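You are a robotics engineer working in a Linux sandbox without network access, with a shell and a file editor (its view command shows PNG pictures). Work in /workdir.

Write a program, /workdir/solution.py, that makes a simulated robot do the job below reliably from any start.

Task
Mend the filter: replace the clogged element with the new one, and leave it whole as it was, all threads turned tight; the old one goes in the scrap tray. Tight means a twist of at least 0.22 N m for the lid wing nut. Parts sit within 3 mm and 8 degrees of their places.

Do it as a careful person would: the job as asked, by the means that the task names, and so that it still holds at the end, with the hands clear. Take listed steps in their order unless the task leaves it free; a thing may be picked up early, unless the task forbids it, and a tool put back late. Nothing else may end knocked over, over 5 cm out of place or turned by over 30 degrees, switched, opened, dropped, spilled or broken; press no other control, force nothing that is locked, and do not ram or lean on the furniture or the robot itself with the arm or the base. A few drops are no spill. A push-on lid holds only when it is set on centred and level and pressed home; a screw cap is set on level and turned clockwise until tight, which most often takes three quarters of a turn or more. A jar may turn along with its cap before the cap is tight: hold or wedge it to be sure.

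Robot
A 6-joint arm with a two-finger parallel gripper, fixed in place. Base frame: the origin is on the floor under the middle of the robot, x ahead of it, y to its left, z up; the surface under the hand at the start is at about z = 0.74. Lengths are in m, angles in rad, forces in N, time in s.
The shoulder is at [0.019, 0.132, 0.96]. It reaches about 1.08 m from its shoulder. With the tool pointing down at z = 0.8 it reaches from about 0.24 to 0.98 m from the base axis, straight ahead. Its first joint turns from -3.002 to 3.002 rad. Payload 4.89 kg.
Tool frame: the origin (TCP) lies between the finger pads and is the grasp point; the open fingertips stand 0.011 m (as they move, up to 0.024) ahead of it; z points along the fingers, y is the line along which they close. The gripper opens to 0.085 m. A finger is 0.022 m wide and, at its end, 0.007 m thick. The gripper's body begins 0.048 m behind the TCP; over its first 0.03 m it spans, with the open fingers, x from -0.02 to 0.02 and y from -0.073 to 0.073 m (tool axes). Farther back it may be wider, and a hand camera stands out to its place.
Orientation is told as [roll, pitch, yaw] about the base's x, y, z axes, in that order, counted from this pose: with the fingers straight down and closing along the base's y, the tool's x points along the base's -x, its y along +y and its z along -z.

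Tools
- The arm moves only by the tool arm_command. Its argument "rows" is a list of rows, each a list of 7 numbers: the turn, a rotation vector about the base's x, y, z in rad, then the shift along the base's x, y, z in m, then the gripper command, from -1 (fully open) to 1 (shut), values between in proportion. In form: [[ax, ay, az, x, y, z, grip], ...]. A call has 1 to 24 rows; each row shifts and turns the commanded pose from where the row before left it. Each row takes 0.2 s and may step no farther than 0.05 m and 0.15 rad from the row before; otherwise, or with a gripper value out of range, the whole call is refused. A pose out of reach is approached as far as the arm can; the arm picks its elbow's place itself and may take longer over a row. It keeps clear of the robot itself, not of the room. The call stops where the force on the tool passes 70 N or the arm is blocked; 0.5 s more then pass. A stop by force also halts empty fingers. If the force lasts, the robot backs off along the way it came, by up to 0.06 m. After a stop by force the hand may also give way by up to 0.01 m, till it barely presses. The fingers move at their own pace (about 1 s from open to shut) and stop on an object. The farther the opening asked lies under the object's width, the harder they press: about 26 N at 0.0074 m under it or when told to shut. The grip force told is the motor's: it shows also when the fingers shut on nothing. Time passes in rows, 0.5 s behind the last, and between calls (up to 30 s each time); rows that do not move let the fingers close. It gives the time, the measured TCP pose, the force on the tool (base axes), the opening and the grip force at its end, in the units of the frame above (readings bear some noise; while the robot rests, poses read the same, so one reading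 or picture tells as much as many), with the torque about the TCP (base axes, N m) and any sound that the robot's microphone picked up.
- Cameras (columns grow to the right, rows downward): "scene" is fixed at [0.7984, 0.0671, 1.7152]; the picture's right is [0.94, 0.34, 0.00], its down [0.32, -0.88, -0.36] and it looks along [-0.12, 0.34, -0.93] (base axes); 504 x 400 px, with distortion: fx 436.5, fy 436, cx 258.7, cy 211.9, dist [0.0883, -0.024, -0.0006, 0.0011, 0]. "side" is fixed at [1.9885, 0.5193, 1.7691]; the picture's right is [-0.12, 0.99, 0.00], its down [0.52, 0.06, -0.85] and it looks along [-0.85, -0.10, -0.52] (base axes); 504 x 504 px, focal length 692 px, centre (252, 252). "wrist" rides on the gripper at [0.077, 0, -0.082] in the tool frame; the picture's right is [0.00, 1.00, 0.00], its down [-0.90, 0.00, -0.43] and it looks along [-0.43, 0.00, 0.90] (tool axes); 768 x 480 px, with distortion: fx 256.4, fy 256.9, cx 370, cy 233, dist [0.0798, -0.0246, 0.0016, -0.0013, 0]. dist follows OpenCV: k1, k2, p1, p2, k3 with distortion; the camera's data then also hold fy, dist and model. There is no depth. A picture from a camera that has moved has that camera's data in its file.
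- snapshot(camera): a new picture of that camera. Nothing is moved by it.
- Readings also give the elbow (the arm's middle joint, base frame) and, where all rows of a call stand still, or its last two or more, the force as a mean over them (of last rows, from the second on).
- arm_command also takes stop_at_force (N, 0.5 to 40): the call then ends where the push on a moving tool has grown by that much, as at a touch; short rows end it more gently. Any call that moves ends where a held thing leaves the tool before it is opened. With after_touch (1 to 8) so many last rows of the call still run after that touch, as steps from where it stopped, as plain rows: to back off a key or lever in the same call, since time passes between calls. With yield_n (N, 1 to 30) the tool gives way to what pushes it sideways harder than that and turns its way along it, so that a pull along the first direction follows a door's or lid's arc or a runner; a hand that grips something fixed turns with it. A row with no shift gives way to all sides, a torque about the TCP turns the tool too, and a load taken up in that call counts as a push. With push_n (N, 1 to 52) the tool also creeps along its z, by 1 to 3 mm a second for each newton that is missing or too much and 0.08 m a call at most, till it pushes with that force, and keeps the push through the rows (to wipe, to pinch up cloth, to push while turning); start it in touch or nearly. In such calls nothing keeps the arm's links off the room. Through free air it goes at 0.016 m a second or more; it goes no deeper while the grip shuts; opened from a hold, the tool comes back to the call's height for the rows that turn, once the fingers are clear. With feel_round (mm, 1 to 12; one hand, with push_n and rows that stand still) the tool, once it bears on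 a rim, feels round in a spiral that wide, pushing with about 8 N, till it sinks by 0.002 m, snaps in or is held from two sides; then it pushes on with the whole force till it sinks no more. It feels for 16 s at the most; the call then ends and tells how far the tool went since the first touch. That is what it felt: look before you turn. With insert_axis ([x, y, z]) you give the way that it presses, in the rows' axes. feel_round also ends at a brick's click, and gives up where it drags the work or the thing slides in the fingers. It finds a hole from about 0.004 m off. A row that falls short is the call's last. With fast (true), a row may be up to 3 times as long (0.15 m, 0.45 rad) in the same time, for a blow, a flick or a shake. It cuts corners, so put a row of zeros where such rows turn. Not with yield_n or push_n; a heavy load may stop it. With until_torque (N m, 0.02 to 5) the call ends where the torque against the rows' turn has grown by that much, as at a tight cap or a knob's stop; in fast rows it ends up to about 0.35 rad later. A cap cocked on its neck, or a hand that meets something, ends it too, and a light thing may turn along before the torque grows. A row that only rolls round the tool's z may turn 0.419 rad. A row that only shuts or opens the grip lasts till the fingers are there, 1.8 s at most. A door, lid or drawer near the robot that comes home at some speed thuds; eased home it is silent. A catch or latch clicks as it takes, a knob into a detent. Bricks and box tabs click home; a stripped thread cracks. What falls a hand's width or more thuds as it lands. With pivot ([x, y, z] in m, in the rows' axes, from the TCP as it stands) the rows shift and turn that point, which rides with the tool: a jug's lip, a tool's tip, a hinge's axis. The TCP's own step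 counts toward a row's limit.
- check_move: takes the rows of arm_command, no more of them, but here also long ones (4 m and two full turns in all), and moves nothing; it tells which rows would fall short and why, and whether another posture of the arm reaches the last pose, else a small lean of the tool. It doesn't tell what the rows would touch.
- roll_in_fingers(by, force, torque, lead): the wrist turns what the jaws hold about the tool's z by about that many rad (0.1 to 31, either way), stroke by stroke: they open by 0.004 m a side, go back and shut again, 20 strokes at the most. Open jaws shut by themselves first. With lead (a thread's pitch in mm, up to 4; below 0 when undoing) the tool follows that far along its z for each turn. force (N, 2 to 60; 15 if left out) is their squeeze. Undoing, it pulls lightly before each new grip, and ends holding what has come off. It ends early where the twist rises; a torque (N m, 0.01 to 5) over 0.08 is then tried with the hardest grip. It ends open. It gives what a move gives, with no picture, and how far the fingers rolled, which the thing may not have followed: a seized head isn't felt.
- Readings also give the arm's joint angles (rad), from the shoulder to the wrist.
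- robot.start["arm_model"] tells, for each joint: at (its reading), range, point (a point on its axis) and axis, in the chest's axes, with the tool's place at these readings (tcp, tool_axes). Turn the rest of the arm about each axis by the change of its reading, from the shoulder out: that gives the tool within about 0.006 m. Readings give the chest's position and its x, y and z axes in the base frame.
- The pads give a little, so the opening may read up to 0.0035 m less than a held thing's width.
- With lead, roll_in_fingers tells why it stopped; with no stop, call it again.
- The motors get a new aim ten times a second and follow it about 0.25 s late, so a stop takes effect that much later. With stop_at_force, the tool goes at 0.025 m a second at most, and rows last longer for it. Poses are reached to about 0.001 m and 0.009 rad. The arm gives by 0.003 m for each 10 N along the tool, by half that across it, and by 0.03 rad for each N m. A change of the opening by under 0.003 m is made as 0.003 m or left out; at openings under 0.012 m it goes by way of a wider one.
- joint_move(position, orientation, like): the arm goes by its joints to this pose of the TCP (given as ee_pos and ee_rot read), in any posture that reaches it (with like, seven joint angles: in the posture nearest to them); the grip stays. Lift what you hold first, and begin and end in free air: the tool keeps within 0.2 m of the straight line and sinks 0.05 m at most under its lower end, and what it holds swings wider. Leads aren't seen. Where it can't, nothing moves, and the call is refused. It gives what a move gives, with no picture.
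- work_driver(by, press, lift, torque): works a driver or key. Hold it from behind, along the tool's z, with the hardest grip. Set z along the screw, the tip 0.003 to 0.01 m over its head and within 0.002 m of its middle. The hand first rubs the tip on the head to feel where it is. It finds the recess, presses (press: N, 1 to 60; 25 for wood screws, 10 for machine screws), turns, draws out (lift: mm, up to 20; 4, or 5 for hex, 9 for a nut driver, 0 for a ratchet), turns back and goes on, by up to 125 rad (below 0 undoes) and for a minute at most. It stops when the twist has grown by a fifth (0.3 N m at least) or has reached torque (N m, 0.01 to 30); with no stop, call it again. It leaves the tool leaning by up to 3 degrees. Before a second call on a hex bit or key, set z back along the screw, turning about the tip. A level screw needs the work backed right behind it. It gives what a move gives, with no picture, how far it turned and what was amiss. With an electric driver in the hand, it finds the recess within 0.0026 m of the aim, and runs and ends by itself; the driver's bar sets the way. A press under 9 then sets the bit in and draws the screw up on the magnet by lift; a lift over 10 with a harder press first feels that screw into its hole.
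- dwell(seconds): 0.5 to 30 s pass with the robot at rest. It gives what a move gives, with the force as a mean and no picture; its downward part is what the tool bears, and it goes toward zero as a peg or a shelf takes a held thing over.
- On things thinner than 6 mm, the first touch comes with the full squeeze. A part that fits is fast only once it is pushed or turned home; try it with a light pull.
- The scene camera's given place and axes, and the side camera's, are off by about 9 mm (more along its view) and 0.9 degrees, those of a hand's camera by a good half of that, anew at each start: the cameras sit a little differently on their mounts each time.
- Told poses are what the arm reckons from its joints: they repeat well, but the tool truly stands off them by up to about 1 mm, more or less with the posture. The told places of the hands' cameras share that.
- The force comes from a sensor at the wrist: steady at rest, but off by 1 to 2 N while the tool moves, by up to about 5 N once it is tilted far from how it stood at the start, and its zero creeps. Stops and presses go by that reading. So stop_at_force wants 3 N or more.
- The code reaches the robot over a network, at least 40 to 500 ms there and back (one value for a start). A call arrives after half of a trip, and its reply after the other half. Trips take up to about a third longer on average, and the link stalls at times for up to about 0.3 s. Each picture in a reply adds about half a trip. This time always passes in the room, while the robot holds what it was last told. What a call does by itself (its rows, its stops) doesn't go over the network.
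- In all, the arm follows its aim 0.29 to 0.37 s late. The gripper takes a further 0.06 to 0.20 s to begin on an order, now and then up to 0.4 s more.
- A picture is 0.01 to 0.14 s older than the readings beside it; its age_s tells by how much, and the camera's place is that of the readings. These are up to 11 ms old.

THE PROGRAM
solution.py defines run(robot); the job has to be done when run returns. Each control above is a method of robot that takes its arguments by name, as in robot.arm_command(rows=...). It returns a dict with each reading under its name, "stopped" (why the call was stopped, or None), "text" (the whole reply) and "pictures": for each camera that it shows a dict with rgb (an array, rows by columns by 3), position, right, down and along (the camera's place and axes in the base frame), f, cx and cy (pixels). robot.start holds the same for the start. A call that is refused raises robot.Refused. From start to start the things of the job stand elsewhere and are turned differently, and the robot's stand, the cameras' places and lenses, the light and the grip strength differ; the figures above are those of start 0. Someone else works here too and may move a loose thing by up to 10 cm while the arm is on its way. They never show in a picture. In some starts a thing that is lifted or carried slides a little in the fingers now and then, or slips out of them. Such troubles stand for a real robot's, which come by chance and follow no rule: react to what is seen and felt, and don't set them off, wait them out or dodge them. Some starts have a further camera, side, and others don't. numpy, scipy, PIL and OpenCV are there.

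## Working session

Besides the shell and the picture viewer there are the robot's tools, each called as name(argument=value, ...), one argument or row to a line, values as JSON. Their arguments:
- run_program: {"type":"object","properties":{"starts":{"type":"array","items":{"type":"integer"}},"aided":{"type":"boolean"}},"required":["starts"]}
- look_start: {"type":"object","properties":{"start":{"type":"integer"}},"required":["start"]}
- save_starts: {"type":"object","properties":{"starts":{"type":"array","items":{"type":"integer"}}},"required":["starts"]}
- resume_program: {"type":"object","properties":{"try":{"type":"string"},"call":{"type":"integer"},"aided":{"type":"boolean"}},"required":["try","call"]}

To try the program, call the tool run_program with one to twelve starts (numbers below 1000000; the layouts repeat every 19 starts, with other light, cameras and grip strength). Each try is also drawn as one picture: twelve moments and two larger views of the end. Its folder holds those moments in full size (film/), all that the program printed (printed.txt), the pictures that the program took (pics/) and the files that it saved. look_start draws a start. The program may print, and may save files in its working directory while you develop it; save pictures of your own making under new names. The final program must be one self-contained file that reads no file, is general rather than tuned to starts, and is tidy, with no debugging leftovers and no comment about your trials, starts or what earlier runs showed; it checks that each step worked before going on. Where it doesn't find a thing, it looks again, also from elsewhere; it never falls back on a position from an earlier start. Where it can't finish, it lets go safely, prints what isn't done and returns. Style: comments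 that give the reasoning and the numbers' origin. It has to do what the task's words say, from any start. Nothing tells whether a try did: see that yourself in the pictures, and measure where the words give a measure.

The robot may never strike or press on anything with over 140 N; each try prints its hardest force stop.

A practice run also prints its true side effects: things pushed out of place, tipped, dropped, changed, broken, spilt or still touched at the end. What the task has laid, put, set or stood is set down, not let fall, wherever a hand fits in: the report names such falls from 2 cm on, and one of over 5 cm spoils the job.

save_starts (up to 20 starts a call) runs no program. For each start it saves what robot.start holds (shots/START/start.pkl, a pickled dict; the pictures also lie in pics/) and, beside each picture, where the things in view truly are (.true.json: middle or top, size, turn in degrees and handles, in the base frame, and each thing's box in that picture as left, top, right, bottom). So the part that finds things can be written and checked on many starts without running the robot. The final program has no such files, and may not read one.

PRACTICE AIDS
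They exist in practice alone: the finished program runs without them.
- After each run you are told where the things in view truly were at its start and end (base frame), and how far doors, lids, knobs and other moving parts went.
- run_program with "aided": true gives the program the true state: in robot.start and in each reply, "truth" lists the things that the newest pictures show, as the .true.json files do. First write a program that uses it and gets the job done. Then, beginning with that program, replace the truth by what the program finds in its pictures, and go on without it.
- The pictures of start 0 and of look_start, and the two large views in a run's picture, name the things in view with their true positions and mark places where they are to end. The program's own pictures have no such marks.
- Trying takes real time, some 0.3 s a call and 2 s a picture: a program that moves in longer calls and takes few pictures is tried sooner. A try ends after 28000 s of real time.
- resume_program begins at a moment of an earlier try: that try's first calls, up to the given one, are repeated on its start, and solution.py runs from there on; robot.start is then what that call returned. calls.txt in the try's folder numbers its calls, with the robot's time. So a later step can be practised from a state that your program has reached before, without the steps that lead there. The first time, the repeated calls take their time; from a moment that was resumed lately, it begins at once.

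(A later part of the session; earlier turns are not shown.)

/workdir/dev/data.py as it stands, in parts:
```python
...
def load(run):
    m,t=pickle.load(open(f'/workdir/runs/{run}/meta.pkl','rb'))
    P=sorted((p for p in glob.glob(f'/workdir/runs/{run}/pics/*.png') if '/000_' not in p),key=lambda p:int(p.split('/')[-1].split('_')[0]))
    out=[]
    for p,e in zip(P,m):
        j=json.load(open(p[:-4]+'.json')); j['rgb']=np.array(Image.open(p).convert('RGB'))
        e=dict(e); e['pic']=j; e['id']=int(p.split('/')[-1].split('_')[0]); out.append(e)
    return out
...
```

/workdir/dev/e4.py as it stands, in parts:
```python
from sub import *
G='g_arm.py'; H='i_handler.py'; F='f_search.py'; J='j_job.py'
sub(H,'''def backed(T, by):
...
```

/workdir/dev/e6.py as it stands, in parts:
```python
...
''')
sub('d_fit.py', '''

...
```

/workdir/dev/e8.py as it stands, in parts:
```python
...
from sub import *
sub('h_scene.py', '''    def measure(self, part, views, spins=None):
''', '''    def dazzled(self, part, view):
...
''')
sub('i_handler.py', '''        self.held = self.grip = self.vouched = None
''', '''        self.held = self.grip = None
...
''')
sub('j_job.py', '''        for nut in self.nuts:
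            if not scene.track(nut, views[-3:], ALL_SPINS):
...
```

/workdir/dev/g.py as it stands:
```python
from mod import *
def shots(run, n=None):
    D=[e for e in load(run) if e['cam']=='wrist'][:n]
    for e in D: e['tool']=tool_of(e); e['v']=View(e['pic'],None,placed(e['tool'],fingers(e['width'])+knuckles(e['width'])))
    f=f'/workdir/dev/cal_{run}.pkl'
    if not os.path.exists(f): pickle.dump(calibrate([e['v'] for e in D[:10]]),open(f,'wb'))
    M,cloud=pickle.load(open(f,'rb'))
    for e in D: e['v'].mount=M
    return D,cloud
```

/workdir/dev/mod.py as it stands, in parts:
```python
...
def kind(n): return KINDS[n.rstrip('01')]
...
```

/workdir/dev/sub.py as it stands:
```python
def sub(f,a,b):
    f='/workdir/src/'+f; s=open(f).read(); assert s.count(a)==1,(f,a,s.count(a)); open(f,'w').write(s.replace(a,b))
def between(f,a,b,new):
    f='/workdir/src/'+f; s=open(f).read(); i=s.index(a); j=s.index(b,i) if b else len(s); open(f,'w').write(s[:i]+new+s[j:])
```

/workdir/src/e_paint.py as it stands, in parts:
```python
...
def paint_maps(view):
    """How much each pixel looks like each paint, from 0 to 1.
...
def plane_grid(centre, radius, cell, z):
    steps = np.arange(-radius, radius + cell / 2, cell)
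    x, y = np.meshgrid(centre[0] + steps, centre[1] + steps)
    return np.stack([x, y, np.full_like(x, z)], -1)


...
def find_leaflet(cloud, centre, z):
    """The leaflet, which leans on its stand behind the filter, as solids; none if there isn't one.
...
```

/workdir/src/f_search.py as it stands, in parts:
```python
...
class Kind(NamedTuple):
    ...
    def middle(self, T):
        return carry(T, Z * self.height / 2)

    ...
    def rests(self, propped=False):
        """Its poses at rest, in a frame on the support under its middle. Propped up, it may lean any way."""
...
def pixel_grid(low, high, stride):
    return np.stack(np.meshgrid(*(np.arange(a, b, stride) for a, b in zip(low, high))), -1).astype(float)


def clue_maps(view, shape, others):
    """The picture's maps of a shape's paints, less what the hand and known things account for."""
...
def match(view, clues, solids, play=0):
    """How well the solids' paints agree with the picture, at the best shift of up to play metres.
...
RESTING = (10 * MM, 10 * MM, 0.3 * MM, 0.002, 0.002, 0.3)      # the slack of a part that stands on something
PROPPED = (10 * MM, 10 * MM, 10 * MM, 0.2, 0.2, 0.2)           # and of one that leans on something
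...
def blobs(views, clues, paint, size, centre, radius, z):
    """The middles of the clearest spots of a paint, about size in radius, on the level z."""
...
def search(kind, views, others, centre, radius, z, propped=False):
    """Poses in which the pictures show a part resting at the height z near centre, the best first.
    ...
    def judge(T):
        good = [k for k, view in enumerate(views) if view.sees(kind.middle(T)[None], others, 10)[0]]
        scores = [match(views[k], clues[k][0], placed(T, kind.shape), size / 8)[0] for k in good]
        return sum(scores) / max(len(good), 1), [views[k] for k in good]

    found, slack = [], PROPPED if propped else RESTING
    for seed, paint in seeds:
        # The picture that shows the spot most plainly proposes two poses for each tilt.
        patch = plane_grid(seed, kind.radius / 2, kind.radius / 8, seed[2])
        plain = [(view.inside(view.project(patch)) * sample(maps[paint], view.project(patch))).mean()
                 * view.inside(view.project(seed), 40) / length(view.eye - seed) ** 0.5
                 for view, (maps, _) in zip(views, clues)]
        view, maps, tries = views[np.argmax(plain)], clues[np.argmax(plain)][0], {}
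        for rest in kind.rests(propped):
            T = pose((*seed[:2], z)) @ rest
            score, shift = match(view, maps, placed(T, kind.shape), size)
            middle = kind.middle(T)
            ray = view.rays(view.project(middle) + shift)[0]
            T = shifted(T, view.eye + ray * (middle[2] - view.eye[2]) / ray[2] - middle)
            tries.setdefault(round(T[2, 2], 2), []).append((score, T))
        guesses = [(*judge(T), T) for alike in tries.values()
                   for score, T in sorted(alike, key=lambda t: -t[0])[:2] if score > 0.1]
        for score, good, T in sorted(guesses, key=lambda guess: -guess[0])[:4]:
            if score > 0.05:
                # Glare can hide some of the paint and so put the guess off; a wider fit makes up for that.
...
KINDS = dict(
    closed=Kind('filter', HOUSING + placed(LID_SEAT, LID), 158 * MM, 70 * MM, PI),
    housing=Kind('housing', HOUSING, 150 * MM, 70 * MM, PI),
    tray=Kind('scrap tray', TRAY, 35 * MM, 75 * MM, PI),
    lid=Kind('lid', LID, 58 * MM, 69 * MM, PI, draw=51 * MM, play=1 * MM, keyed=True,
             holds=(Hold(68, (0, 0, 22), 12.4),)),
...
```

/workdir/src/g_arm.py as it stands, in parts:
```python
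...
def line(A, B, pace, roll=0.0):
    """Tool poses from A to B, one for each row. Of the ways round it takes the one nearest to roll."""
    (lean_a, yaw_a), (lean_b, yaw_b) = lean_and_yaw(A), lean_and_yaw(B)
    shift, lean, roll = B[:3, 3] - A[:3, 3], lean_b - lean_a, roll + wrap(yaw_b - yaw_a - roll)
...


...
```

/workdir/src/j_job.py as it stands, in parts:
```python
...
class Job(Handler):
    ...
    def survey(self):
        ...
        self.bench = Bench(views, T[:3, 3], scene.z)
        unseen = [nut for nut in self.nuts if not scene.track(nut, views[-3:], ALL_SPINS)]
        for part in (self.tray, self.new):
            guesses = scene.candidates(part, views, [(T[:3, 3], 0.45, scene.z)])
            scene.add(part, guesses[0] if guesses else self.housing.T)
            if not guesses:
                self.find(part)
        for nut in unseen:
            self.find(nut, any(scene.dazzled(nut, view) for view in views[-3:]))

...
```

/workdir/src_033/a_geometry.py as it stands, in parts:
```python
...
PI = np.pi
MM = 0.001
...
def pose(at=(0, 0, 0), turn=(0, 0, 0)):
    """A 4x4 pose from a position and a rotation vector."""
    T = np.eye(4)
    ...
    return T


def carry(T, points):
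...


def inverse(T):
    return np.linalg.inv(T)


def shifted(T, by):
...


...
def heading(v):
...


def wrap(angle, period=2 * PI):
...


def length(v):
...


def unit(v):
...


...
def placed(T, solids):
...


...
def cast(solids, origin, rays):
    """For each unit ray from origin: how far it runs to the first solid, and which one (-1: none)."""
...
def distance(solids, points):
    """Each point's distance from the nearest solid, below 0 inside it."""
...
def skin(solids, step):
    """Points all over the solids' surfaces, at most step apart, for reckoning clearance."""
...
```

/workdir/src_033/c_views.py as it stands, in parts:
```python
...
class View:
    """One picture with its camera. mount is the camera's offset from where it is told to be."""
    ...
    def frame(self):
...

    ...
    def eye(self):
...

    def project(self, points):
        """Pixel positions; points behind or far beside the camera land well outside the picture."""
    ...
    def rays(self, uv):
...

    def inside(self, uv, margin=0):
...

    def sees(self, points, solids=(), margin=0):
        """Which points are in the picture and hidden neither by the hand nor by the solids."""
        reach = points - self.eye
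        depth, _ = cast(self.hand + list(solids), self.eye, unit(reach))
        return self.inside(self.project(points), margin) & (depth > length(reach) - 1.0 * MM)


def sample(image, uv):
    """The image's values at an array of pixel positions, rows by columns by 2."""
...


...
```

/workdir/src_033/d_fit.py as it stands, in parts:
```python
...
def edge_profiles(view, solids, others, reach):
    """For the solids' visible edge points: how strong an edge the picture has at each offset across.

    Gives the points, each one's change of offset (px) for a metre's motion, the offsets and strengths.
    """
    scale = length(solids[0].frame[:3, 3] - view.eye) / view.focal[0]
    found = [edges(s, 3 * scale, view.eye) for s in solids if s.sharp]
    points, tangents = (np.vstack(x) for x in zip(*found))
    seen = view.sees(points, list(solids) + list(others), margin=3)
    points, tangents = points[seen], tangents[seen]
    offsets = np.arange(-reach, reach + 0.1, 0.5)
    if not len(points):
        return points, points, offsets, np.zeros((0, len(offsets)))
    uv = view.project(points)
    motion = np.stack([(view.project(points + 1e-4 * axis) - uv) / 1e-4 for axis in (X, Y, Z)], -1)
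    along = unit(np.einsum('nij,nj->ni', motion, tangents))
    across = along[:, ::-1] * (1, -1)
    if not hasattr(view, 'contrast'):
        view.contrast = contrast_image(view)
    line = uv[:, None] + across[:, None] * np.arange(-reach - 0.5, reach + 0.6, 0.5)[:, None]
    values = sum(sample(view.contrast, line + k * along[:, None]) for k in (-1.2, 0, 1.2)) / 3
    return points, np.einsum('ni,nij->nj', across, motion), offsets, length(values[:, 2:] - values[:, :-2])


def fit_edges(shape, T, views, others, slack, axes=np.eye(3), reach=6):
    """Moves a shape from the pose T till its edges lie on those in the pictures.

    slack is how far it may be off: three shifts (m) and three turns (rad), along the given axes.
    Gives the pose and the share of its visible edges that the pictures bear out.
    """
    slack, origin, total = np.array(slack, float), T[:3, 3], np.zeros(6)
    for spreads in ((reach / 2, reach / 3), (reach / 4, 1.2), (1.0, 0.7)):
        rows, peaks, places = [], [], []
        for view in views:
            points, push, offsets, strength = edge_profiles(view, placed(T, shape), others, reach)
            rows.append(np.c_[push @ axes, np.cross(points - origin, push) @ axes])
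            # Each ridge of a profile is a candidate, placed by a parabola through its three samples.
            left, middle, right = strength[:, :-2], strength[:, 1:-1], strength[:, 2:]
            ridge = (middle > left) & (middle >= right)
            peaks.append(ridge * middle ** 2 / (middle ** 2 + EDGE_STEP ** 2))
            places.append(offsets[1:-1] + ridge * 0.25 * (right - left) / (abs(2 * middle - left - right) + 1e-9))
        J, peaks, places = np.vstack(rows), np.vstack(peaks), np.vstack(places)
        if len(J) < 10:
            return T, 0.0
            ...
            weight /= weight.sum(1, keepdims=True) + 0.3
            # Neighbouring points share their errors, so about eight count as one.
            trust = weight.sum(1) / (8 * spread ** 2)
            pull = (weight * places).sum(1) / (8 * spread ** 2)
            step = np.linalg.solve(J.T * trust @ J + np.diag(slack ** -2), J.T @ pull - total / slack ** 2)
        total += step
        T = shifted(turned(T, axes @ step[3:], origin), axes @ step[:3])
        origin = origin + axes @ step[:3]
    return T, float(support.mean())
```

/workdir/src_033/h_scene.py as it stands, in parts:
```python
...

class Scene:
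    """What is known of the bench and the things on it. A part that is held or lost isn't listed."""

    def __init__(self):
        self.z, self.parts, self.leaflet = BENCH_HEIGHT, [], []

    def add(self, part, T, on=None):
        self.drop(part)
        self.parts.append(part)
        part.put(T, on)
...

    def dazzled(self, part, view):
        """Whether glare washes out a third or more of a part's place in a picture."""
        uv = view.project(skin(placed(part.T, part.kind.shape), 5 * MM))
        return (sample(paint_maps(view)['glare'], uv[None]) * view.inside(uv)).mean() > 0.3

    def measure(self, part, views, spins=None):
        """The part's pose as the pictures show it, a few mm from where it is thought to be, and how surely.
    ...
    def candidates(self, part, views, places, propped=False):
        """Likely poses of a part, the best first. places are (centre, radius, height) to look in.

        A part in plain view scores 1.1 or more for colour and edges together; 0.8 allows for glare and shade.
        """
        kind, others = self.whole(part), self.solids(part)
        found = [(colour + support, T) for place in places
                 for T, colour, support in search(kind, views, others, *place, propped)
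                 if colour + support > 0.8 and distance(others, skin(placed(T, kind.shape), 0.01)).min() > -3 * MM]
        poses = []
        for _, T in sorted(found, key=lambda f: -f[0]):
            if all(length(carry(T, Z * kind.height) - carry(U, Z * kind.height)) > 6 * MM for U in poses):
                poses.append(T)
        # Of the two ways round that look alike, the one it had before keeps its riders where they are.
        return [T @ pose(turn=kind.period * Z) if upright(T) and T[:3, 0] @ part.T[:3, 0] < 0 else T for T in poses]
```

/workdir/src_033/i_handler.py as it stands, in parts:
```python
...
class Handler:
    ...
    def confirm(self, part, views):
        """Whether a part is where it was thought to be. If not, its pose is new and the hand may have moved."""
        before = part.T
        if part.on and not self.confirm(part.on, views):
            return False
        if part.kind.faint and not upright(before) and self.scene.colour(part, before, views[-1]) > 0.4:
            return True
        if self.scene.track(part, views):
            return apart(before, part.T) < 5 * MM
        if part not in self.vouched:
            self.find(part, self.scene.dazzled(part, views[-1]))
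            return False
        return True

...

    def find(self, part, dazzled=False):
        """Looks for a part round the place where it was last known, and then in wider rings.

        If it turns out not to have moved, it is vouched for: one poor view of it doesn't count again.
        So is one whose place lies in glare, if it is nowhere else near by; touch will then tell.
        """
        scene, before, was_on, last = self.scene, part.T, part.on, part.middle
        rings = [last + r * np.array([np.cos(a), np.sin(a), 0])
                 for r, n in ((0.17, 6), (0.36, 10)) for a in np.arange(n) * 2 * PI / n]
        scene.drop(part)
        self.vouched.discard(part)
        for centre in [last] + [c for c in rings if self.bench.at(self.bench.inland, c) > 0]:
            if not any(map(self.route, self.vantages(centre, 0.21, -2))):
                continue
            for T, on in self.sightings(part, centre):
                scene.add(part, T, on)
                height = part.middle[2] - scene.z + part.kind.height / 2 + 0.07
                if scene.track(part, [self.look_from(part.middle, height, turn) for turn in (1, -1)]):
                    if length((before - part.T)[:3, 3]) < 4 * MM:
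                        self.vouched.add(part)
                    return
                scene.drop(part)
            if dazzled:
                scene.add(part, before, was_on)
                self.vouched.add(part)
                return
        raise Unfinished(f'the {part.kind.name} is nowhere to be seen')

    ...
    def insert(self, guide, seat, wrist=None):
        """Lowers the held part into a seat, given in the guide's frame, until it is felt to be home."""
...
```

View /workdir/m1.png

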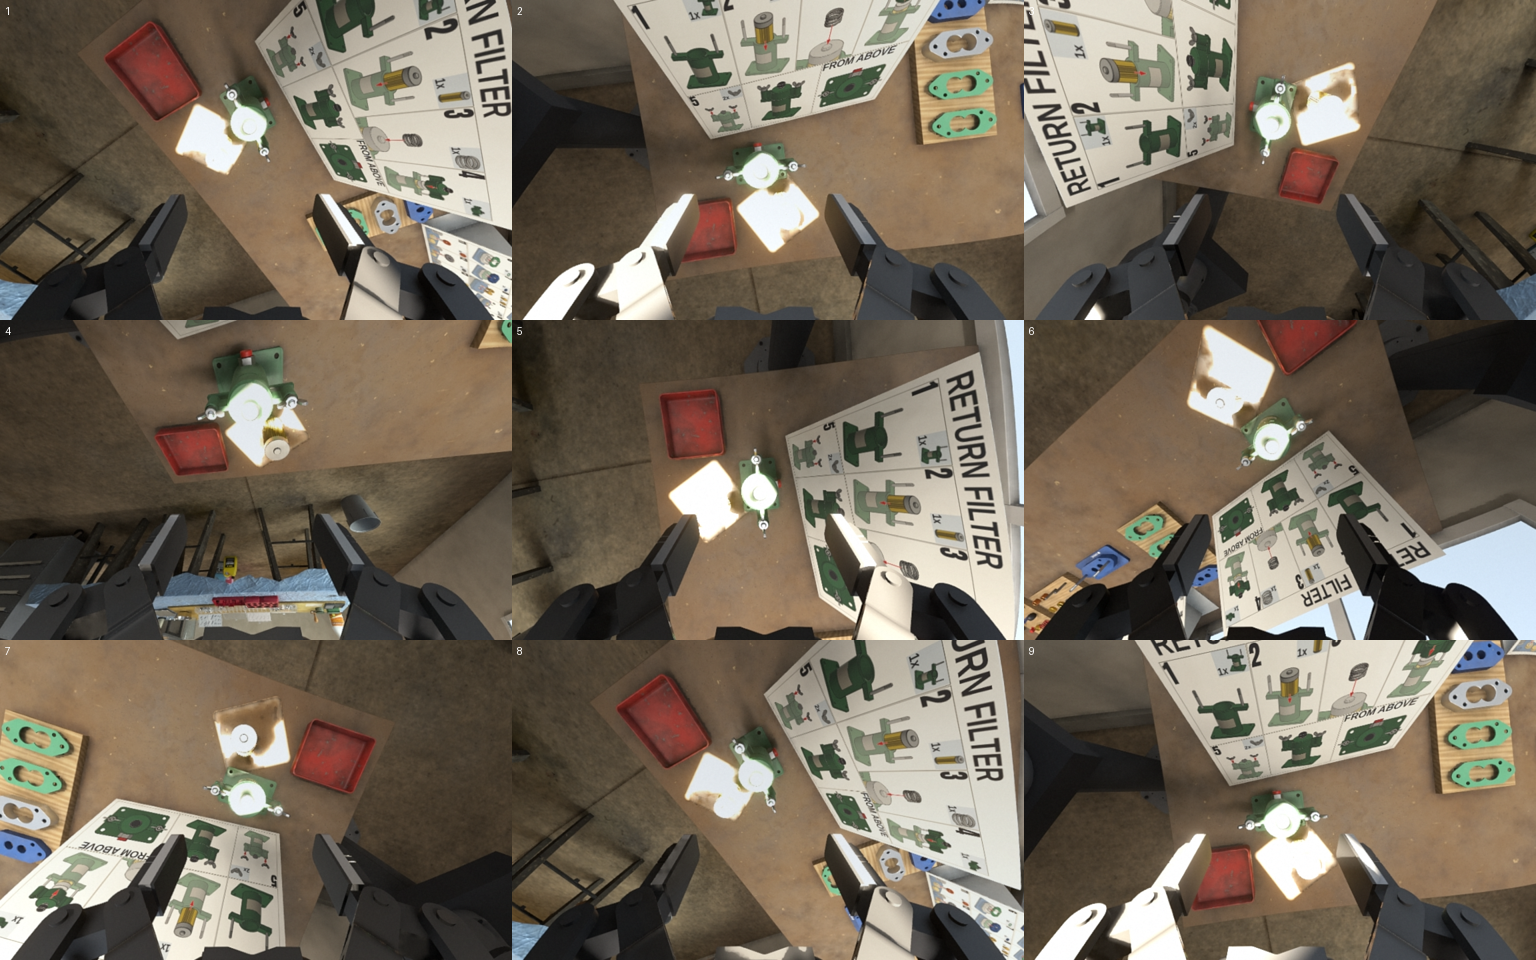

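```bash
cd /workdir && diff -r src_033 src | grep -c '^[<>]'; cat > dev/t65.py <<'E'
from g import *
def dbg(run,kn,T0,n,oth):
    D,cloud=shots(run,n); views=[e['v'] for e in D]; kind=KINDS[kn]; z=0.74
    H=pose((0.588,0.291,0.74),np.radians(45)*Z)
    others=placed(H,KINDS['closed'].shape)+find_leaflet(cloud,H[:3,3],0.74) if oth else []
    size=max(kind.radius,kind.height/2); clues=[clue_maps(v,kind.shape,others) for v in views]
    for paint in sorted(clues[0][0]):
        level=max((s for s in kind.shape if s.paint==paint),key=lambda s:s.half.prod()).frame[2,3]
        for seed in blobs(views,clues,paint,kind.radius,H[:3,3],0.45,z+level):
            print(run,kn,paint,'seed',(seed-T0[:3,3])[:2]*1000)
            if length((seed-T0[:3,3])[:2])>0.12: continue
            patch=plane_grid(seed,kind.radius/2,kind.radius/8,seed[2])
            for view,(maps,_) in zip(views,clues):
                plain=(view.inside(view.project(patch))*sample(maps[paint],view.project(patch))).mean()*view.inside(view.project(seed),40)/length(view.eye-seed)**0.5
                tr=[]
                for rest in kind.rests()[:12 if kind.period else 1]:
                    T=pose((*seed[:2],z))@rest; score,shift=match(view,maps,placed(T,kind.shape),size); middle=kind.middle(T)
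                    ray=view.rays(view.project(middle)+shift)[0]; T=shifted(T,view.eye+ray*(middle[2]-view.eye[2])/ray[2]-middle); tr.append((score,T))
                print('   plain %.2f'%plain,*['| %.2f %s %.0f'%(s,((T-T0)[:2,3]*1000).round(),np.degrees(heading(T[:3,0]))) for s,T in sorted(tr,key=lambda t:-t[0])[:3]])
dbg('033_start3055','tray',pose((0.574,0.079,0.74)),10,1)
dbg('029_start2020','closed',pose((0.588,0.291,0.74)),7,0)
E
cd dev; python t65.py
```

```text
26
033_start3055 tray red seed [-23.5 -88. ]
   plain 0.67 | 0.34 [-18. -45.] 0 | 0.33 [-14. -47.] 105 | 0.32 [-32. -45.] 90
   plain 0.00 | 0.18 [-26. -47.] 150 | 0.15 [-30. -48.] 165 | 0.13 [-30. -54.] 90
   plain 0.77 | 0.67 [  1. -15.] 45 | 0.67 [-15. -12.] 135 | 0.65 [-18. -10.] 150
   plain 0.86 | 0.59 [-22.   7.] 60 | 0.58 [-21.  -6.] 150 | 0.57 [-20.  -5.] 135
   plain 0.72 | 0.50 [-19. -14.] 150 | 0.47 [-19. -16.] 165 | 0.47 [-19. -13.] 135
   plain 0.00 | -1.00 [-24. -88.] 0 | -1.00 [-24. -88.] 15 | -1.00 [-24. -88.] 30
   plain 0.69 | 0.39 [-38. -28.] 60 | 0.38 [-35. -31.] 75 | 0.37 [-28. -31.] 150
   plain 0.98 | 0.38 [-39. -49.] 60 | 0.38 [-33. -52.] 75 | 0.38 [-26. -50.] 90
   plain 0.00 | -1.00 [-23. -88.] 0 | -1.00 [-23. -88.] 15 | -1.00 [-23. -88.] 30
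   plain 0.91 | 0.43 [-34. -33.] 90 | 0.41 [-33. -32.] 150 | 0.41 [-38. -33.] 75
029_start2020 closed green seed [ 51.67 261.67]
029_start2020 closed green seed [-53.33 145.  ]
029_start2020 closed green seed [-228.33  110.  ]
029_start2020 closed green seed [-30.   -18.33]
   plain 0.75 | 0.59 [-2.  0.] 45 | 0.46 [-4.  2.] 60 | 0.46 [-8.  9.] 30
   plain 0.65 | 0.60 [-3. -2.] 45 | 0.47 [-11.   7.] 60 | 0.45 [-9.  1.] 30
   plain 0.29 | 0.58 [-0.  4.] 45 | 0.44 [-2.  7.] 60 | 0.43 [-4. 10.] 30
   plain 1.04 | 0.80 [1. 2.] 45 | 0.61 [2. 2.] 60 | 0.59 [-9.  1.] 30
   plain 0.59 | 0.55 [-4. -1.] 45 | 0.38 [-2. -8.] 30 | 0.38 [-9. -1.] 60
   plain 0.54 | 0.59 [-2. -3.] 45 | 0.50 [ 4. -8.] 60 | 0.48 [ 2. -2.] 30
   plain 0.46 | 0.58 [-2. -5.] 45 | 0.47 [-0. -9.] 60 | 0.46 [  3. -12.] 30
029_start2020 closed green seed [-286.67  250.  ]
029_start2020 closed green seed [ 40.   413.33]
```

```bash
cd /workdir && python - <<'E'
import sys; sys.path.insert(0,'dev')
from sub import sub
sub('d_fit.py',"""    Gives the points, each one's change of offset (px) for a metre's motion, the offsets and strengths.
""","""    Gives the points, each one's change of offset (px) for a metre's motion, the offsets, the
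    strengths, and how many of the points glare leaves no trace of.
""")
sub('d_fit.py',"""np.zeros((0, len(offsets)))
""","""np.zeros((0, len(offsets))), 0
""")
sub('d_fit.py',"""    return points, np.einsum('ni,nij->nj', across, motion), offsets, length(values[:, 2:] - values[:, :-2])
""","""    washed = sample(paint_maps(view)['glare'], line[:, 1:-1][:, abs(offsets) < 2]).min(1).sum()
    return points, np.einsum('ni,nij->nj', across, motion), offsets, length(values[:, 2:] - values[:, :-2]), washed
""")
sub('d_fit.py',"""    Gives the pose and the share of its visible edges that the pictures bear out.
""","""    Gives the pose and the share of its visible edges that the pictures bear out. Up to half of
    them may be washed out by glare, and then don't count.
""")
sub('d_fit.py',"""        rows, peaks, places = [], [], []
""","""        rows, peaks, places, lost = [], [], [], 0
""")
sub('d_fit.py',"""            points, push, offsets, strength = edge_profiles(view, placed(T, shape), others, reach)
""","""            points, push, offsets, strength, washed = edge_profiles(view, placed(T, shape), others, reach)
            lost += washed
""")
sub('d_fit.py',"""float(support.mean())""","""float(support.sum() / max(len(J) - lost, len(J) / 2))""")
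sub('f_search.py',"""            score, shift = match(view, maps, placed(T, kind.shape), size)
""","""            score, shift = match(view, maps, placed(T, kind.shape), PLAY * size)
""")
E
cat > dev/t66.py <<'E'
from g import *
import mod
H=pose((0.588,0.291,0.74),np.radians(45)*Z)
for play in (1,1.5,2):
  mod.PLAY=play
  for run,kn,T0,sl,oth in (('033_start3055','tray',pose((0.574,0.079,0.74)),slice(0,10),1),('033_start3055','tray',pose((0.574,0.079,0.74)),slice(10,13),1),('029_start2020','closed',H,slice(0,7),0),('033_start2020','new',pose((.69,.247,.74)),slice(0,10),1)):
    D,cloud=shots(run,14); views=[e['v'] for e in D][sl]; kind=KINDS[kn]
    others=placed(H,KINDS['closed'].shape)+find_leaflet(cloud,H[:3,3],0.74) if oth else []
    F=search(kind,views,others,H[:3,3],0.45,0.74)
    print(play,run,kn,*['| %.2f+%.2f %s %.0f'%(c,s,((T-T0)[:3,3]*1000).round(),np.degrees(heading(T[:3,0]))) for T,c,s in F[:4]])
E
cd dev; python t66.py
```

```text
1 033_start3055 tray | 0.29+0.19 [-46. -50.   0.] 48 | 0.24+0.13 [-26. -58.   0.] 67
1 033_start3055 tray | 0.58+0.12 [-10. -17.   0.] 153 | 0.39+0.10 [-19. -24.   0.] 167
1 029_start2020 closed | 0.67+0.50 [1. 1. 0.] 45 | 0.67+0.50 [1. 1. 0.] 45 | 0.37+0.23 [ 44. 286.   0.] 70 | 0.37+0.22 [ 43. 290.  -0.] 91
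1 033_start2020 new | 0.33+0.69 [2. 1. 0.] 0 | 0.30+0.21 [-13. 468.   0.] -0 | 0.21+0.28 [-51. -58.   0.] 0 | 0.16+0.28 [16. 32.  0.] -1
1.5 033_start3055 tray | 0.36+0.24 [-32. -33.   0.] 46 | 0.39+0.15 [-12. -35.   0.] 143
1.5 033_start3055 tray | 0.58+0.12 [-10. -17.   0.] 153 | 0.39+0.10 [-19. -24.   0.] 167
1.5 029_start2020 closed | 0.67+0.50 [1. 1. 0.] 45 | 0.67+0.50 [1. 1. 0.] 45 | 0.37+0.23 [ 44. 286.   0.] 70 | 0.36+0.24 [ 47. 296.   0.] 67
1.5 033_start2020 new | 0.33+0.69 [2. 1. 0.] 0 | 0.20+0.34 [ 29. -84.  25.] -104 | 0.30+0.21 [-13. 468.   0.] -0 | 0.23+0.24 [-61. -15.   0.] 0
2 033_start3055 tray | 0.50+0.27 [-4.  3.  0.] 52 | 0.42+0.26 [ 4. -5.  0.] 143
2 033_start3055 tray | 0.58+0.12 [-10. -17.   0.] 153 | 0.39+0.10 [-19. -24.   0.] 167
2 029_start2020 closed | 0.67+0.50 [1. 1. 0.] 45 | 0.67+0.50 [1. 1. 0.] 45 | 0.36+0.24 [ 44. 290.   0.] 68 | 0.37+0.23 [ 44. 286.   0.] 70
2 033_start2020 new | 0.33+0.69 [2. 1. 0.] 0 | 0.21+0.34 [ 29. -84.  25.] -104 | 0.20+0.34 [ 29. -84.  25.] -104 | 0.30+0.21 [-13. 468.   0.] -0
```

```bash
cd /workdir && python - <<'E'
import sys; sys.path.insert(0,'dev')
from sub import sub, between
between('f_search.py',"    found, slack = [], PROPPED if propped else RESTING\n","            if score > 0.05:","""    def share(k, image, point, radius):
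        uv = views[k].project(plane_grid(point, radius, radius / 4, point[2]))
        return (views[k].inside(uv) * sample(image, uv)).mean()

    def propose(k, seed, play):
        \"\"\"The two poses for each tilt that suit one picture best, up to play from the seed.\"\"\"
        view, tries = views[k], {}
        for rest in kind.rests(propped):
            T = pose((*seed[:2], z)) @ rest
            score, shift = match(view, clues[k][0], placed(T, kind.shape), play)
            middle = kind.middle(T)
            ray = view.rays(view.project(middle) + shift)[0]
            T = shifted(T, view.eye + ray * (middle[2] - view.eye[2]) / ray[2] - middle)
            tries.setdefault(round(T[2, 2], 2), []).append((score, T))
        return [T for alike in tries.values() for score, T in sorted(alike, key=lambda t: -t[0])[:2] if score > 0.1]

    found, slack = [], PROPPED if propped else RESTING
    for seed, paint in seeds:
        # The picture that shows the spot most plainly is asked. But beside glare the spot may be a mere
        # corner of the part; then more pictures are asked, and from farther round.
        plain = [share(k, clues[k][0][paint], seed, kind.radius / 2) * view.inside(view.project(seed), 40)
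                 / length(view.eye - seed) ** 0.5 for k, view in enumerate(views)]
        glare = np.mean([share(k, paint_maps(view)['glare'] * (1 - clues[k][0][paint]) * clues[k][1], seed, size)
                         for k, view in enumerate(views)])
        asked, play = (ASK, PLAY * size) if glare > 0.1 else (1, size)
        guesses = [(*judge(T), T) for k in np.argsort(plain)[::-1][:asked] for T in propose(k, seed, play)]
        for score, good, T in sorted(guesses, key=lambda guess: -guess[0])[:TOP if glare > 0.1 else 4]:
""")
E
cat > dev/t67.py <<'E'
from g import *
import mod, copy
from multiprocessing import Pool
def sunlit(v,solids,at,rng_state):
    el,az,yaw,gain=rng_state; sun=np.array([np.cos(el)*np.cos(az),np.cos(el)*np.sin(az),np.sin(el)])
    uv=pixel_grid((0,0),v.size,1); rays=v.rays(uv.reshape(-1,2)); t=(0.74-v.eye[2])/np.minimum(rays[:,2],-1e-3)
    near=np.flatnonzero(length(np.cross(at-v.eye,rays))<0.25)
    d,i=cast(solids+v.hand,v.eye,rays[near]); d=np.minimum(d,t[near]); P=v.eye+rays[near]*d[:,None]
    Q=carry(inverse(pose(at,yaw*Z)),P-sun*((P[:,2]-at[2])/sun[2])[:,None]); lit=(abs(Q[:,:2])<0.078).all(1)&(i<len(solids))
    eye=at+20*sun; dd,_=cast(solids,eye,unit(P[lit]-eye)); lit[lit]=dd>length(P[lit]-eye)-0.0005
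    m=np.zeros(len(rays),np.float32); m[near[lit]]=1; m=cv2.GaussianBlur(m.reshape(uv.shape[:2]),(0,0),1.0)[...,None]
    w=max(np.percentile(v.rgb.min(-1),99.5),210); o=View.__new__(View); o.__dict__={k:x for k,x in v.__dict__.items() if k not in('paints','contrast')}
    o.rgb=np.minimum(v.rgb*(1+gain*m)+m*gain*12,w).astype(np.uint8); return o
def one(a):
    run,kn,seed=a; cv2.setNumThreads(1); rng=np.random.default_rng(seed)
    D,cloud=shots(run,10); V=[e['v'] for e in D]
    P={k:v[0] for k,v in pickle.load(open(f'/workdir/runs/{run}/meta.pkl','rb'))[1][0]['parts'].items()}; P['closed']=H=P['housing']
    S={k:placed(P[k],KINDS[k].shape) for k in('closed','tray','new')}; T0=P[kn]
    at=KINDS[kn].middle(T0)+np.r_[rng.uniform(-.04,.04,2),0]; st=(rng.uniform(.7,1.2),rng.uniform(0,6.3),rng.uniform(0,6.3),8)
    V=[sunlit(v,sum(S.values(),[]),at,st) for v in V]
    if seed%7==0: cv2.imwrite(f'/tmp/sun_{kn}_{seed}.png',V[0].rgb[...,::-1])
    oth=[] if kn=='closed' else S['closed']+find_leaflet(cloud,H[:3,3],0.74); out='%s %s '%(run[4:],kn)
    for mod.ASK,mod.PLAY,mod.TOP in CFG:
        F=search(KINDS[kn],V[:7] if kn=='closed' else V,oth,H[:3,3],0.45,0.74)
        out+='| %.2f+%.2f e%3.0f y%3.0f '%(*F[0][1:],length((F[0][0]-T0)[:3,3])*1000,np.degrees(wrap(heading(F[0][0][:3,0])-heading(T0[:3,0]),PI)) if KINDS[kn].period else 0) if F else '|        none        '
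    return out
CFG=[(1,1,4),(1,2,4),(3,2,4),(3,2,6)]
if __name__=='__main__':
    runs=['028_start%d'%i for i in (2000,2001,2002,2004,2005,2007,2008,2009)]
    with Pool(2) as p:
        for o in p.imap(one,[(r,k,i) for k in sys.argv[1:] for i,r in enumerate(runs*(2 if k=='tray' else 1))]): print(o,flush=True)
E
cd dev; export OMP_NUM_THREADS=1 OPENBLAS_NUM_THREADS=1; time python t67.py tray; sed -i 's/for play in (1,1.5,2):/for play in ((3,2,4),(3,2,6)):/; s/mod.PLAY=play/mod.ASK,mod.PLAY,mod.TOP=play/' t66.py; python t66.py
```

```text
start2000 tray | 0.80+0.37 e  0 y -0 | 0.80+0.37 e  0 y -0 | 0.81+0.38 e  1 y -0 | 0.81+0.38 e  1 y -0 
start2001 tray | 0.78+0.44 e  1 y  1 | 0.78+0.44 e  1 y  1 | 0.78+0.44 e  1 y  1 | 0.78+0.44 e  1 y  1 
start2002 tray | 0.76+0.48 e  4 y  0 | 0.76+0.48 e  4 y  0 | 0.76+0.48 e  4 y  0 | 0.76+0.48 e  4 y  0 
start2004 tray | 0.83+0.37 e  4 y  1 | 0.83+0.36 e  3 y  1 | 0.83+0.36 e  3 y  1 | 0.83+0.36 e  3 y  1 
start2005 tray | 0.71+0.38 e  1 y  0 | 0.71+0.38 e  1 y  0 | 0.71+0.38 e  1 y  0 | 0.71+0.38 e  1 y  0 
start2007 tray | 0.73+0.44 e  4 y  0 | 0.73+0.44 e  4 y  0 | 0.73+0.45 e  4 y  0 | 0.73+0.45 e  4 y  0 
start2008 tray | 0.67+0.40 e  1 y  0 | 0.67+0.40 e  1 y  0 | 0.67+0.40 e  1 y  0 | 0.67+0.40 e  1 y  0 
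start2009 tray | 0.51+0.15 e 36 y 88 | 0.73+0.50 e  3 y -0 | 0.73+0.50 e  3 y -0 | 0.73+0.50 e  3 y -0 
start2000 tray | 0.60+0.25 e 12 y-89 | 0.82+0.42 e  1 y -0 | 0.82+0.42 e  1 y -0 | 0.82+0.42 e  1 y -0 
start2001 tray | 0.58+0.21 e 10 y 83 | 0.80+0.39 e  0 y  0 | 0.80+0.39 e  0 y  0 | 0.80+0.39 e  0 y  0 
start2002 tray | 0.78+0.39 e  1 y  0 | 0.78+0.40 e  1 y  0 | 0.78+0.40 e  1 y  0 | 0.78+0.40 e  1 y  0 
start2004 tray | 0.76+0.36 e  3 y -2 | 0.77+0.38 e  3 y -1 | 0.78+0.41 e  1 y -0 | 0.78+0.41 e  1 y -0 
start2005 tray | 0.77+0.48 e  1 y  0 | 0.77+0.48 e  1 y  0 | 0.77+0.48 e  1 y  0 | 0.77+0.48 e  1 y  0 
start2007 tray | 0.73+0.37 e  3 y  2 | 0.73+0.37 e  3 y  2 | 0.72+0.39 e  4 y -2 | 0.72+0.39 e  4 y -2 
start2008 tray | 0.54+0.24 e 31 y  0 | 0.73+0.49 e  0 y -0 | 0.73+0.49 e  0 y -0 | 0.73+0.49 e  0 y -0 
start2009 tray | 0.75+0.48 e  0 y  1 | 0.75+0.49 e  0 y  1 | 0.75+0.49 e  0 y  1 | 0.75+0.49 e  0 y  1 
(3, 2, 4) 033_start3055 tray | 0.51+0.27 [-3.  4.  0.] 52 | 0.58+0.16 [-8.  7.  0.] 57 | 0.46+0.15 [-2. -4.  0.] 152 | 0.34+0.23 [8. 4. 0.] 142
(3, 2, 4) 033_start3055 tray | 0.58+0.12 [-10. -17.   0.] 153 | 0.49+0.14 [-17.  -5.   0.] 64 | 0.47+0.13 [ -6. -12.   0.] 149 | 0.39+0.10 [-19. -24.   0.] 167
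(3, 2, 4) 029_start2020 closed | 0.67+0.50 [1. 1. 0.] 45 | 0.67+0.50 [1. 1. 0.] 45 | 0.67+0.50 [1. 1. 0.] 45 | 0.67+0.50 [1. 1. 0.] 45
(3, 2, 4) 033_start2020 new | 0.33+0.69 [2. 1. 0.] 0 | 0.21+0.34 [ 29. -84.  25.] -104 | 0.20+0.34 [ 29. -84.  25.] -104 | 0.30+0.21 [-13. 468.   0.] -0
(3, 2, 6) 033_start3055 tray | 0.51+0.27 [-3.  4.  0.] 52 | 0.50+0.27 [-4.  3.  0.] 52 | 0.58+0.16 [-8.  7.  0.] 57 | 0.42+0.26 [ 4. -5.  0.] 143
(3, 2, 6) 033_start3055 tray | 0.58+0.12 [-10. -17.   0.] 153 | 0.49+0.14 [-17.  -5.   0.] 64 | 0.47+0.13 [ -6. -12.   0.] 149 | 0.39+0.10 [-19. -24.   0.] 167
(3, 2, 6) 029_start2020 closed | 0.67+0.50 [1. 1. 0.] 45 | 0.67+0.50 [1. 1. 0.] 45 | 0.67+0.50 [1. 1. 0.] 45 | 0.67+0.50 [1. 1. 0.] 45
(3, 2, 6) 033_start2020 new | 0.33+0.69 [2. 1. 0.] 0 | 0.21+0.34 [ 29. -84.  25.] -104 | 0.20+0.34 [ 29. -84.  25.] -104 | 0.30+0.21 [-13. 468.   0.] -0
real	2m30.946s
user	4m37.964s
sys	0m1.435s
```

```bash
cd /workdir && python - <<'E'
import sys; sys.path.insert(0,'dev')
from sub import sub, between
old=open('src_033/f_search.py').read()
i=old.index("    found, slack = [], PROPPED if propped else RESTING\n"); j=old.index("            if score > 0.05:",i)
between('f_search.py',"    def share(k, image, point, radius):","            if score > 0.05:",old[i:j])
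sub('f_search.py',"""        patch = plane_grid(seed, kind.radius / 2, kind.radius / 8, seed[2])
        plain = [(view.inside(view.project(patch)) * sample(maps[paint], view.project(patch))).mean()
                 * view.inside(view.project(seed), 40) / length(view.eye - seed) ** 0.5
                 for view, (maps, _) in zip(views, clues)]
        view, maps, tries = views[np.argmax(plain)], clues[np.argmax(plain)][0], {}
""","""        plain = [view.share(maps[paint], plane_grid(seed, kind.radius / 2, kind.radius / 8, seed[2]))
                 * view.inside(view.project(seed), 40) / length(view.eye - seed) ** 0.5
                 for view, (maps, _) in zip(views, clues)]
        view, (maps, free), tries = views[np.argmax(plain)], clues[np.argmax(plain)], {}
        # Beside glare the spot may be a mere corner of the part, whose middle is then farther off.
        washed = paint_maps(view)['glare'] * (1 - maps[paint]) * free
        play = size * (2 if view.share(washed, plane_grid(seed, size, size / 4, seed[2])) > 0.05 else 1)
""")
sub('f_search.py',"placed(T, kind.shape), size)\n            middle","placed(T, kind.shape), play)\n            middle")
sub('c_views.py',"""    def sees(self, points, solids=(), margin=0):""","""    def share(self, image, points):
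        \"\"\"The mean of a map of this picture at some points, counting 0 for those outside it.\"\"\"
        uv = self.project(points).reshape(1, -1, 2)
        return (self.inside(uv) * sample(image, uv)).mean()

    def sees(self, points, solids=(), margin=0):""")
sub('h_scene.py',"""    def dazzled(self, part, view):
        \"\"\"Whether glare washes out a third or more of a part's place in a picture.\"\"\"
        uv = view.project(skin(placed(part.T, part.kind.shape), 5 * MM))
        return (sample(paint_maps(view)['glare'], uv[None]) * view.inside(uv)).mean() > 0.3

""","")
sub('h_scene.py',"""class Scene:
""","""def dazzled(kind, T, views):
    \"\"\"Whether glare washes out a third or more of a part's place in one of the pictures.\"\"\"
    points = skin(placed(T, kind.shape), 5 * MM)
    return any(view.share(paint_maps(view)['glare'], points) > 0.3 for view in views)


class Scene:
""")
sub('h_scene.py',"""        A part in plain view scores 1.1 or more for colour and edges together; 0.8 allows for glare and shade.
""","""        A part in plain view scores 1.1 or more for colour and edges together, other things 0.6 at most.
        0.8 allows for shade, 0.65 for glare.
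""")
sub('h_scene.py',"""                 if colour + support > 0.8 and distance(others, skin(placed(T, kind.shape), 0.01)).min() > -3 * MM]
""","""                 if colour + support > (0.65 if dazzled(kind, T, views) else 0.8)
                 and distance(others, skin(placed(T, kind.shape), 0.01)).min() > -3 * MM]
""")
sub('i_handler.py',"self.find(part, self.scene.dazzled(part, views[-1]))","self.find(part, dazzled(part.kind, part.T, views[-1:]))")
sub('i_handler.py',"def find(self, part, dazzled=False):","def find(self, part, in_glare=False):")
sub('i_handler.py',"            if dazzled:\n","            if in_glare:\n")
sub('j_job.py',"self.find(nut, any(scene.dazzled(nut, view) for view in views[-3:]))","self.find(nut, dazzled(nut.kind, nut.T, views[-3:]))")
E
awk 'length>120' src/*.py; ./build.sh dev/tail.py; cd dev; export OMP_NUM_THREADS=1 OPENBLAS_NUM_THREADS=1; sed -i 's/^CFG=.*/CFG=[(1,1,4)]/' t67.py; sed -i 's/for play in ((3,2,4),(3,2,6)):/for play in ((1,1,1),):/' t66.py; python t66.py; time python t67.py tray closed new; python -c "
import sys; sys.path.insert(0,'.')
from mod import *
print({k:len(skin(v.shape,5*MM)) for k,v in KINDS.items()})"
```

```text
1953 solution.py
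(1, 1, 1) 033_start3055 tray | 0.50+0.27 [-4.  3.  0.] 52 | 0.42+0.26 [ 4. -5.  0.] 143
(1, 1, 1) 033_start3055 tray | 0.58+0.12 [-10. -17.   0.] 153 | 0.39+0.10 [-19. -24.   0.] 167
(1, 1, 1) 029_start2020 closed | 0.67+0.50 [1. 1. 0.] 45 | 0.67+0.50 [1. 1. 0.] 45 | 0.37+0.23 [ 44. 286.   0.] 70 | 0.37+0.22 [ 43. 290.  -0.] 91
(1, 1, 1) 033_start2020 new | 0.33+0.69 [2. 1. 0.] 0 | 0.20+0.34 [ 29. -84.  25.] -104 | 0.30+0.21 [-13. 468.   0.] -0 | 0.21+0.28 [-51. -58.   0.] 0
start2000 tray | 0.80+0.37 e  0 y -0 
start2001 tray | 0.78+0.44 e  1 y  1 
start2002 tray | 0.76+0.48 e  4 y  0 
start2004 tray | 0.83+0.36 e  3 y  1 
start2005 tray | 0.71+0.38 e  1 y  0 
start2007 tray | 0.73+0.44 e  4 y  0 
start2008 tray | 0.67+0.40 e  1 y  0 
start2009 tray | 0.73+0.50 e  3 y -0 
start2000 tray | 0.82+0.42 e  1 y -0 
start2001 tray | 0.80+0.39 e  0 y  0 
start2002 tray | 0.78+0.40 e  1 y  0 
start2004 tray | 0.77+0.38 e  3 y -1 
start2005 tray | 0.77+0.48 e  1 y  0 
start2007 tray | 0.73+0.37 e  3 y  2 
start2008 tray | 0.73+0.49 e  0 y -0 
start2009 tray | 0.75+0.49 e  0 y  1 
start2000 closed | 0.85+0.43 e  1 y -1 
start2001 closed | 0.79+0.43 e  1 y -0 
start2002 closed | 0.83+0.48 e  1 y -0 
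start2004 closed | 0.82+0.52 e  0 y -1 
start2005 closed | 0.68+0.42 e  1 y  1 
start2007 closed | 0.75+0.48 e  1 y  1 
start2008 closed | 0.81+0.53 e  1 y  0 
start2009 closed | 0.60+0.54 e  0 y  1 
start2000 new | 0.61+0.50 e  1 y  0 
start2001 new | 0.63+0.43 e  1 y  0 
start2002 new | 0.49+0.48 e  1 y  0 
start2004 new | 0.39+0.24 e  1 y  0 
start2005 new | 0.35+0.44 e  1 y  0 
start2007 new | 0.32+0.39 e 45 y  0 
start2008 new | 0.38+0.53 e  1 y  0 
start2009 new | 0.28+0.48 e  1 y  0 
{'closed': 6504, 'housing': 3914, 'tray': 3762, 'lid': 2590, 'nut': 184, 'spring': 162, 'old': 1558, 'new': 1558}
real	1m40.:00s
user	3m12.180s
sys	0m2.761s
```

run_program(
  starts=[3055,3127,2020,1035,3130,2018],
  aided=true,
)

```text
start 3055: the program ran to its end; ended at 853 s after 433 calls; force stops 0; side effects: none; picture: runs/040_start3055/film.png
truly, at the start (base frame, m): new element middle [0.672, 0.448, 0.796], turned 65.0 degrees; filter lid middle [0.588, 0.291, 0.869], turned 45.0 degrees; lid wing nut middle [0.547, 0.25, 0.886], turned 45.0 degrees; lid wing nut middle [0.629, 0.332, 0.886], turned 45.0 degrees; scrap top [0.574, 0.079, 0.744], turned 45.0 degrees; scrap tray middle [0.574, 0.079, 0.757], turned 45.0 degrees
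truly, at the end (base frame, m): new element middle [0.587, 0.293, 0.808], turned 19.0 degrees; filter lid middle [0.587, 0.292, 0.869], turned 45.0 degrees; lid wing nut middle [0.547, 0.251, 0.886], turned 48.0 degrees; lid wing nut middle [0.629, 0.333, 0.886], turned -138.0 degrees; clogged element middle [0.575, 0.08, 0.8], turned 31.0 degrees; scrap top [0.574, 0.079, 0.744], turned 45.0 degrees; filter housing middle [0.585, 0.294, 0.815], turned 45.0 degrees; return filter leaflet middle [0.431, 0.479, 0.873], turned 46.0 degrees; scrap tray middle [0.574, 0.079, 0.757], turned 45.0 degrees
The filter is mended.

start 3127: the program ran to its end; ended at 790 s after 430 calls; force stops 0; side effects: none; picture: runs/040_start3127/film.png
truly, at the start (base frame, m): new element middle [0.852, 0.268, 0.796], turned 72.0 degrees; filter lid middle [0.624, 0.256, 0.869], turned 45.0 degrees; lid wing nut middle [0.583, 0.215, 0.886], turned 45.0 degrees; lid wing nut middle [0.665, 0.297, 0.886], turned 45.0 degrees; scrap top [0.61, 0.044, 0.744], turned 45.0 degrees
truly, at the end (base frame, m): new element middle [0.624, 0.254, 0.808], turned 87.0 degrees; filter lid middle [0.623, 0.255, 0.869], turned 45.0 degrees; lid wing nut middle [0.583, 0.215, 0.886], turned -139.0 degrees; lid wing nut middle [0.665, 0.297, 0.886], turned 42.0 degrees; clogged element middle [0.608, 0.042, 0.8], turned 15.0 degrees; scrap top [0.61, 0.044, 0.744], turned 45.0 degrees; filter housing middle [0.622, 0.258, 0.815], turned 45.0 degrees; return filter leaflet middle [0.445, 0.41, 0.873], turned 56.0 degrees; scrap tray middle [0.61, 0.044, 0.757], turned 45.0 degrees
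The filter is mended.

start 2020: the program ran to its end; ended at 951 s after 475 calls; force stops 0; side effects: none; picture: runs/040_start2020/film.png
truly, at the start (base frame, m): new element middle [0.69, 0.247, 0.796], turned 44.0 degrees; filter lid middle [0.588, 0.291, 0.869], turned 45.0 degrees; lid wing nut middle [0.547, 0.25, 0.886], turned 45.0 degrees; lid wing nut middle [0.629, 0.332, 0.886], turned 45.0 degrees; scrap top [0.574, 0.079, 0.744], turned 45.0 degrees
truly, at the end (base frame, m): new element middle [0.589, 0.291, 0.808], turned 73.0 degrees; filter lid middle [0.589, 0.29, 0.869], turned 44.0 degrees; lid wing nut middle [0.547, 0.25, 0.886], turned 43.0 degrees; lid wing nut middle [0.63, 0.33, 0.886], turned 41.0 degrees; clogged element middle [0.575, 0.079, 0.8], turned 0.0 degrees; scrap top [0.574, 0.079, 0.744], turned 45.0 degrees; filter housing middle [0.587, 0.292, 0.815], turned 44.0 degrees; return filter leaflet middle [0.509, 0.489, 0.873], turned 51.0 degrees; scrap tray middle [0.574, 0.079, 0.757], turned 45.0 degrees
The filter is mended.

start 1035: the program ran to its end; ended at 933 s after 497 calls; force stops 0; side effects: none; picture: runs/040_start1035/film.png
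truly, at the start (base frame, m): new element middle [0.606, 0.436, 0.796], turned -157.0 degrees; filter lid middle [0.482, 0.327, 0.869], turned 45.0 degrees; lid wing nut middle [0.441, 0.286, 0.886], turned 45.0 degrees; lid wing nut middle [0.523, 0.368, 0.886], turned 45.0 degrees; scrap top [0.468, 0.115, 0.744], turned 45.0 degrees; return filter leaflet middle [0.296, 0.524, 0.873], turned 28.0 degrees; filter housing middle [0.48, 0.329, 0.815], turned 45.0 degrees
truly, at the end (base frame, m): new element middle [0.482, 0.327, 0.808], turned -142.0 degrees; filter lid middle [0.482, 0.327, 0.869], turned 46.0 degrees; lid wing nut middle [0.441, 0.285, 0.886], turned 42.0 degrees; lid wing nut middle [0.523, 0.368, 0.886], turned 40.0 degrees; clogged element middle [0.466, 0.111, 0.8], turned 29.0 degrees; scrap top [0.468, 0.115, 0.744], turned 45.0 degrees; filter housing middle [0.48, 0.329, 0.815], turned 45.0 degrees; scrap tray middle [0.468, 0.115, 0.757], turned 45.0 degrees; return filter leaflet middle [0.296, 0.524, 0.873], turned 28.0 degrees
The filter is mended.

start 3130: the program ran to its end; ended at 785 s after 418 calls; force stops 0; side effects: none; picture: runs/040_start3130/film.png
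truly, at the start (base frame, m): new element middle [0.676, 0.496, 0.796], turned 170.0 degrees; filter lid middle [0.588, 0.362, 0.869], turned 45.0 degrees; lid wing nut middle [0.547, 0.321, 0.886], turned 45.0 degrees; lid wing nut middle [0.629, 0.403, 0.886], turned 45.0 degrees; scrap top [0.574, 0.15, 0.744], turned 45.0 degrees; filter housing middle [0.586, 0.364, 0.815], turned 45.0 degrees; return filter leaflet middle [0.416, 0.513, 0.873], turned 52.0 degrees; scrap tray middle [0.574, 0.15, 0.757], turned 45.0 degrees
truly, at the end (base frame, m): new element middle [0.587, 0.362, 0.808], turned 156.0 degrees; filter lid middle [0.589, 0.361, 0.869], turned 45.0 degrees; lid wing nut middle [0.547, 0.321, 0.886], turned -134.0 degrees; lid wing nut middle [0.629, 0.403, 0.886], turned -135.0 degrees; clogged element middle [0.574, 0.149, 0.8], turned 30.0 degrees; scrap top [0.574, 0.15, 0.744], turned 45.0 degrees; filter housing middle [0.586, 0.364, 0.815], turned 45.0 degrees; return filter leaflet middle [0.416, 0.513, 0.873], turned 52.0 degrees; scrap tray middle [0.574, 0.15, 0.757], turned 45.0 degrees
The filter is mended.

start 2018: the program ran to its end; ended at 776 s after 402 calls; force stops 0; side effects: none; picture: runs/040_start2018/film.png
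truly, at the start (base frame, m): new element middle [0.638, 0.489, 0.796], turned -29.0 degrees; filter lid middle [0.694, 0.398, 0.869], turned 45.0 degrees; lid wing nut middle [0.653, 0.356, 0.886], turned 45.0 degrees; lid wing nut middle [0.735, 0.439, 0.886], turned 45.0 degrees; scrap top [0.68, 0.185, 0.744], turned 45.0 degrees; scrap tray middle [0.68, 0.185, 0.757], turned 45.0 degrees
truly, at the end (base frame, m): new element middle [0.694, 0.397, 0.808], turned -47.0 degrees; filter lid middle [0.694, 0.397, 0.869], turned 44.0 degrees; lid wing nut middle [0.652, 0.357, 0.886], turned 43.0 degrees; lid wing nut middle [0.736, 0.437, 0.886], turned 43.0 degrees; clogged element middle [0.681, 0.185, 0.8], turned 30.0 degrees; scrap top [0.68, 0.185, 0.744], turned 45.0 degrees; filter housing middle [0.692, 0.399, 0.815], turned 44.0 degrees; return filter leaflet middle [0.482, 0.56, 0.873], turned 50.0 degrees; scrap tray middle [0.68, 0.185, 0.757], turned 45.0 degrees
The filter is mended.
```

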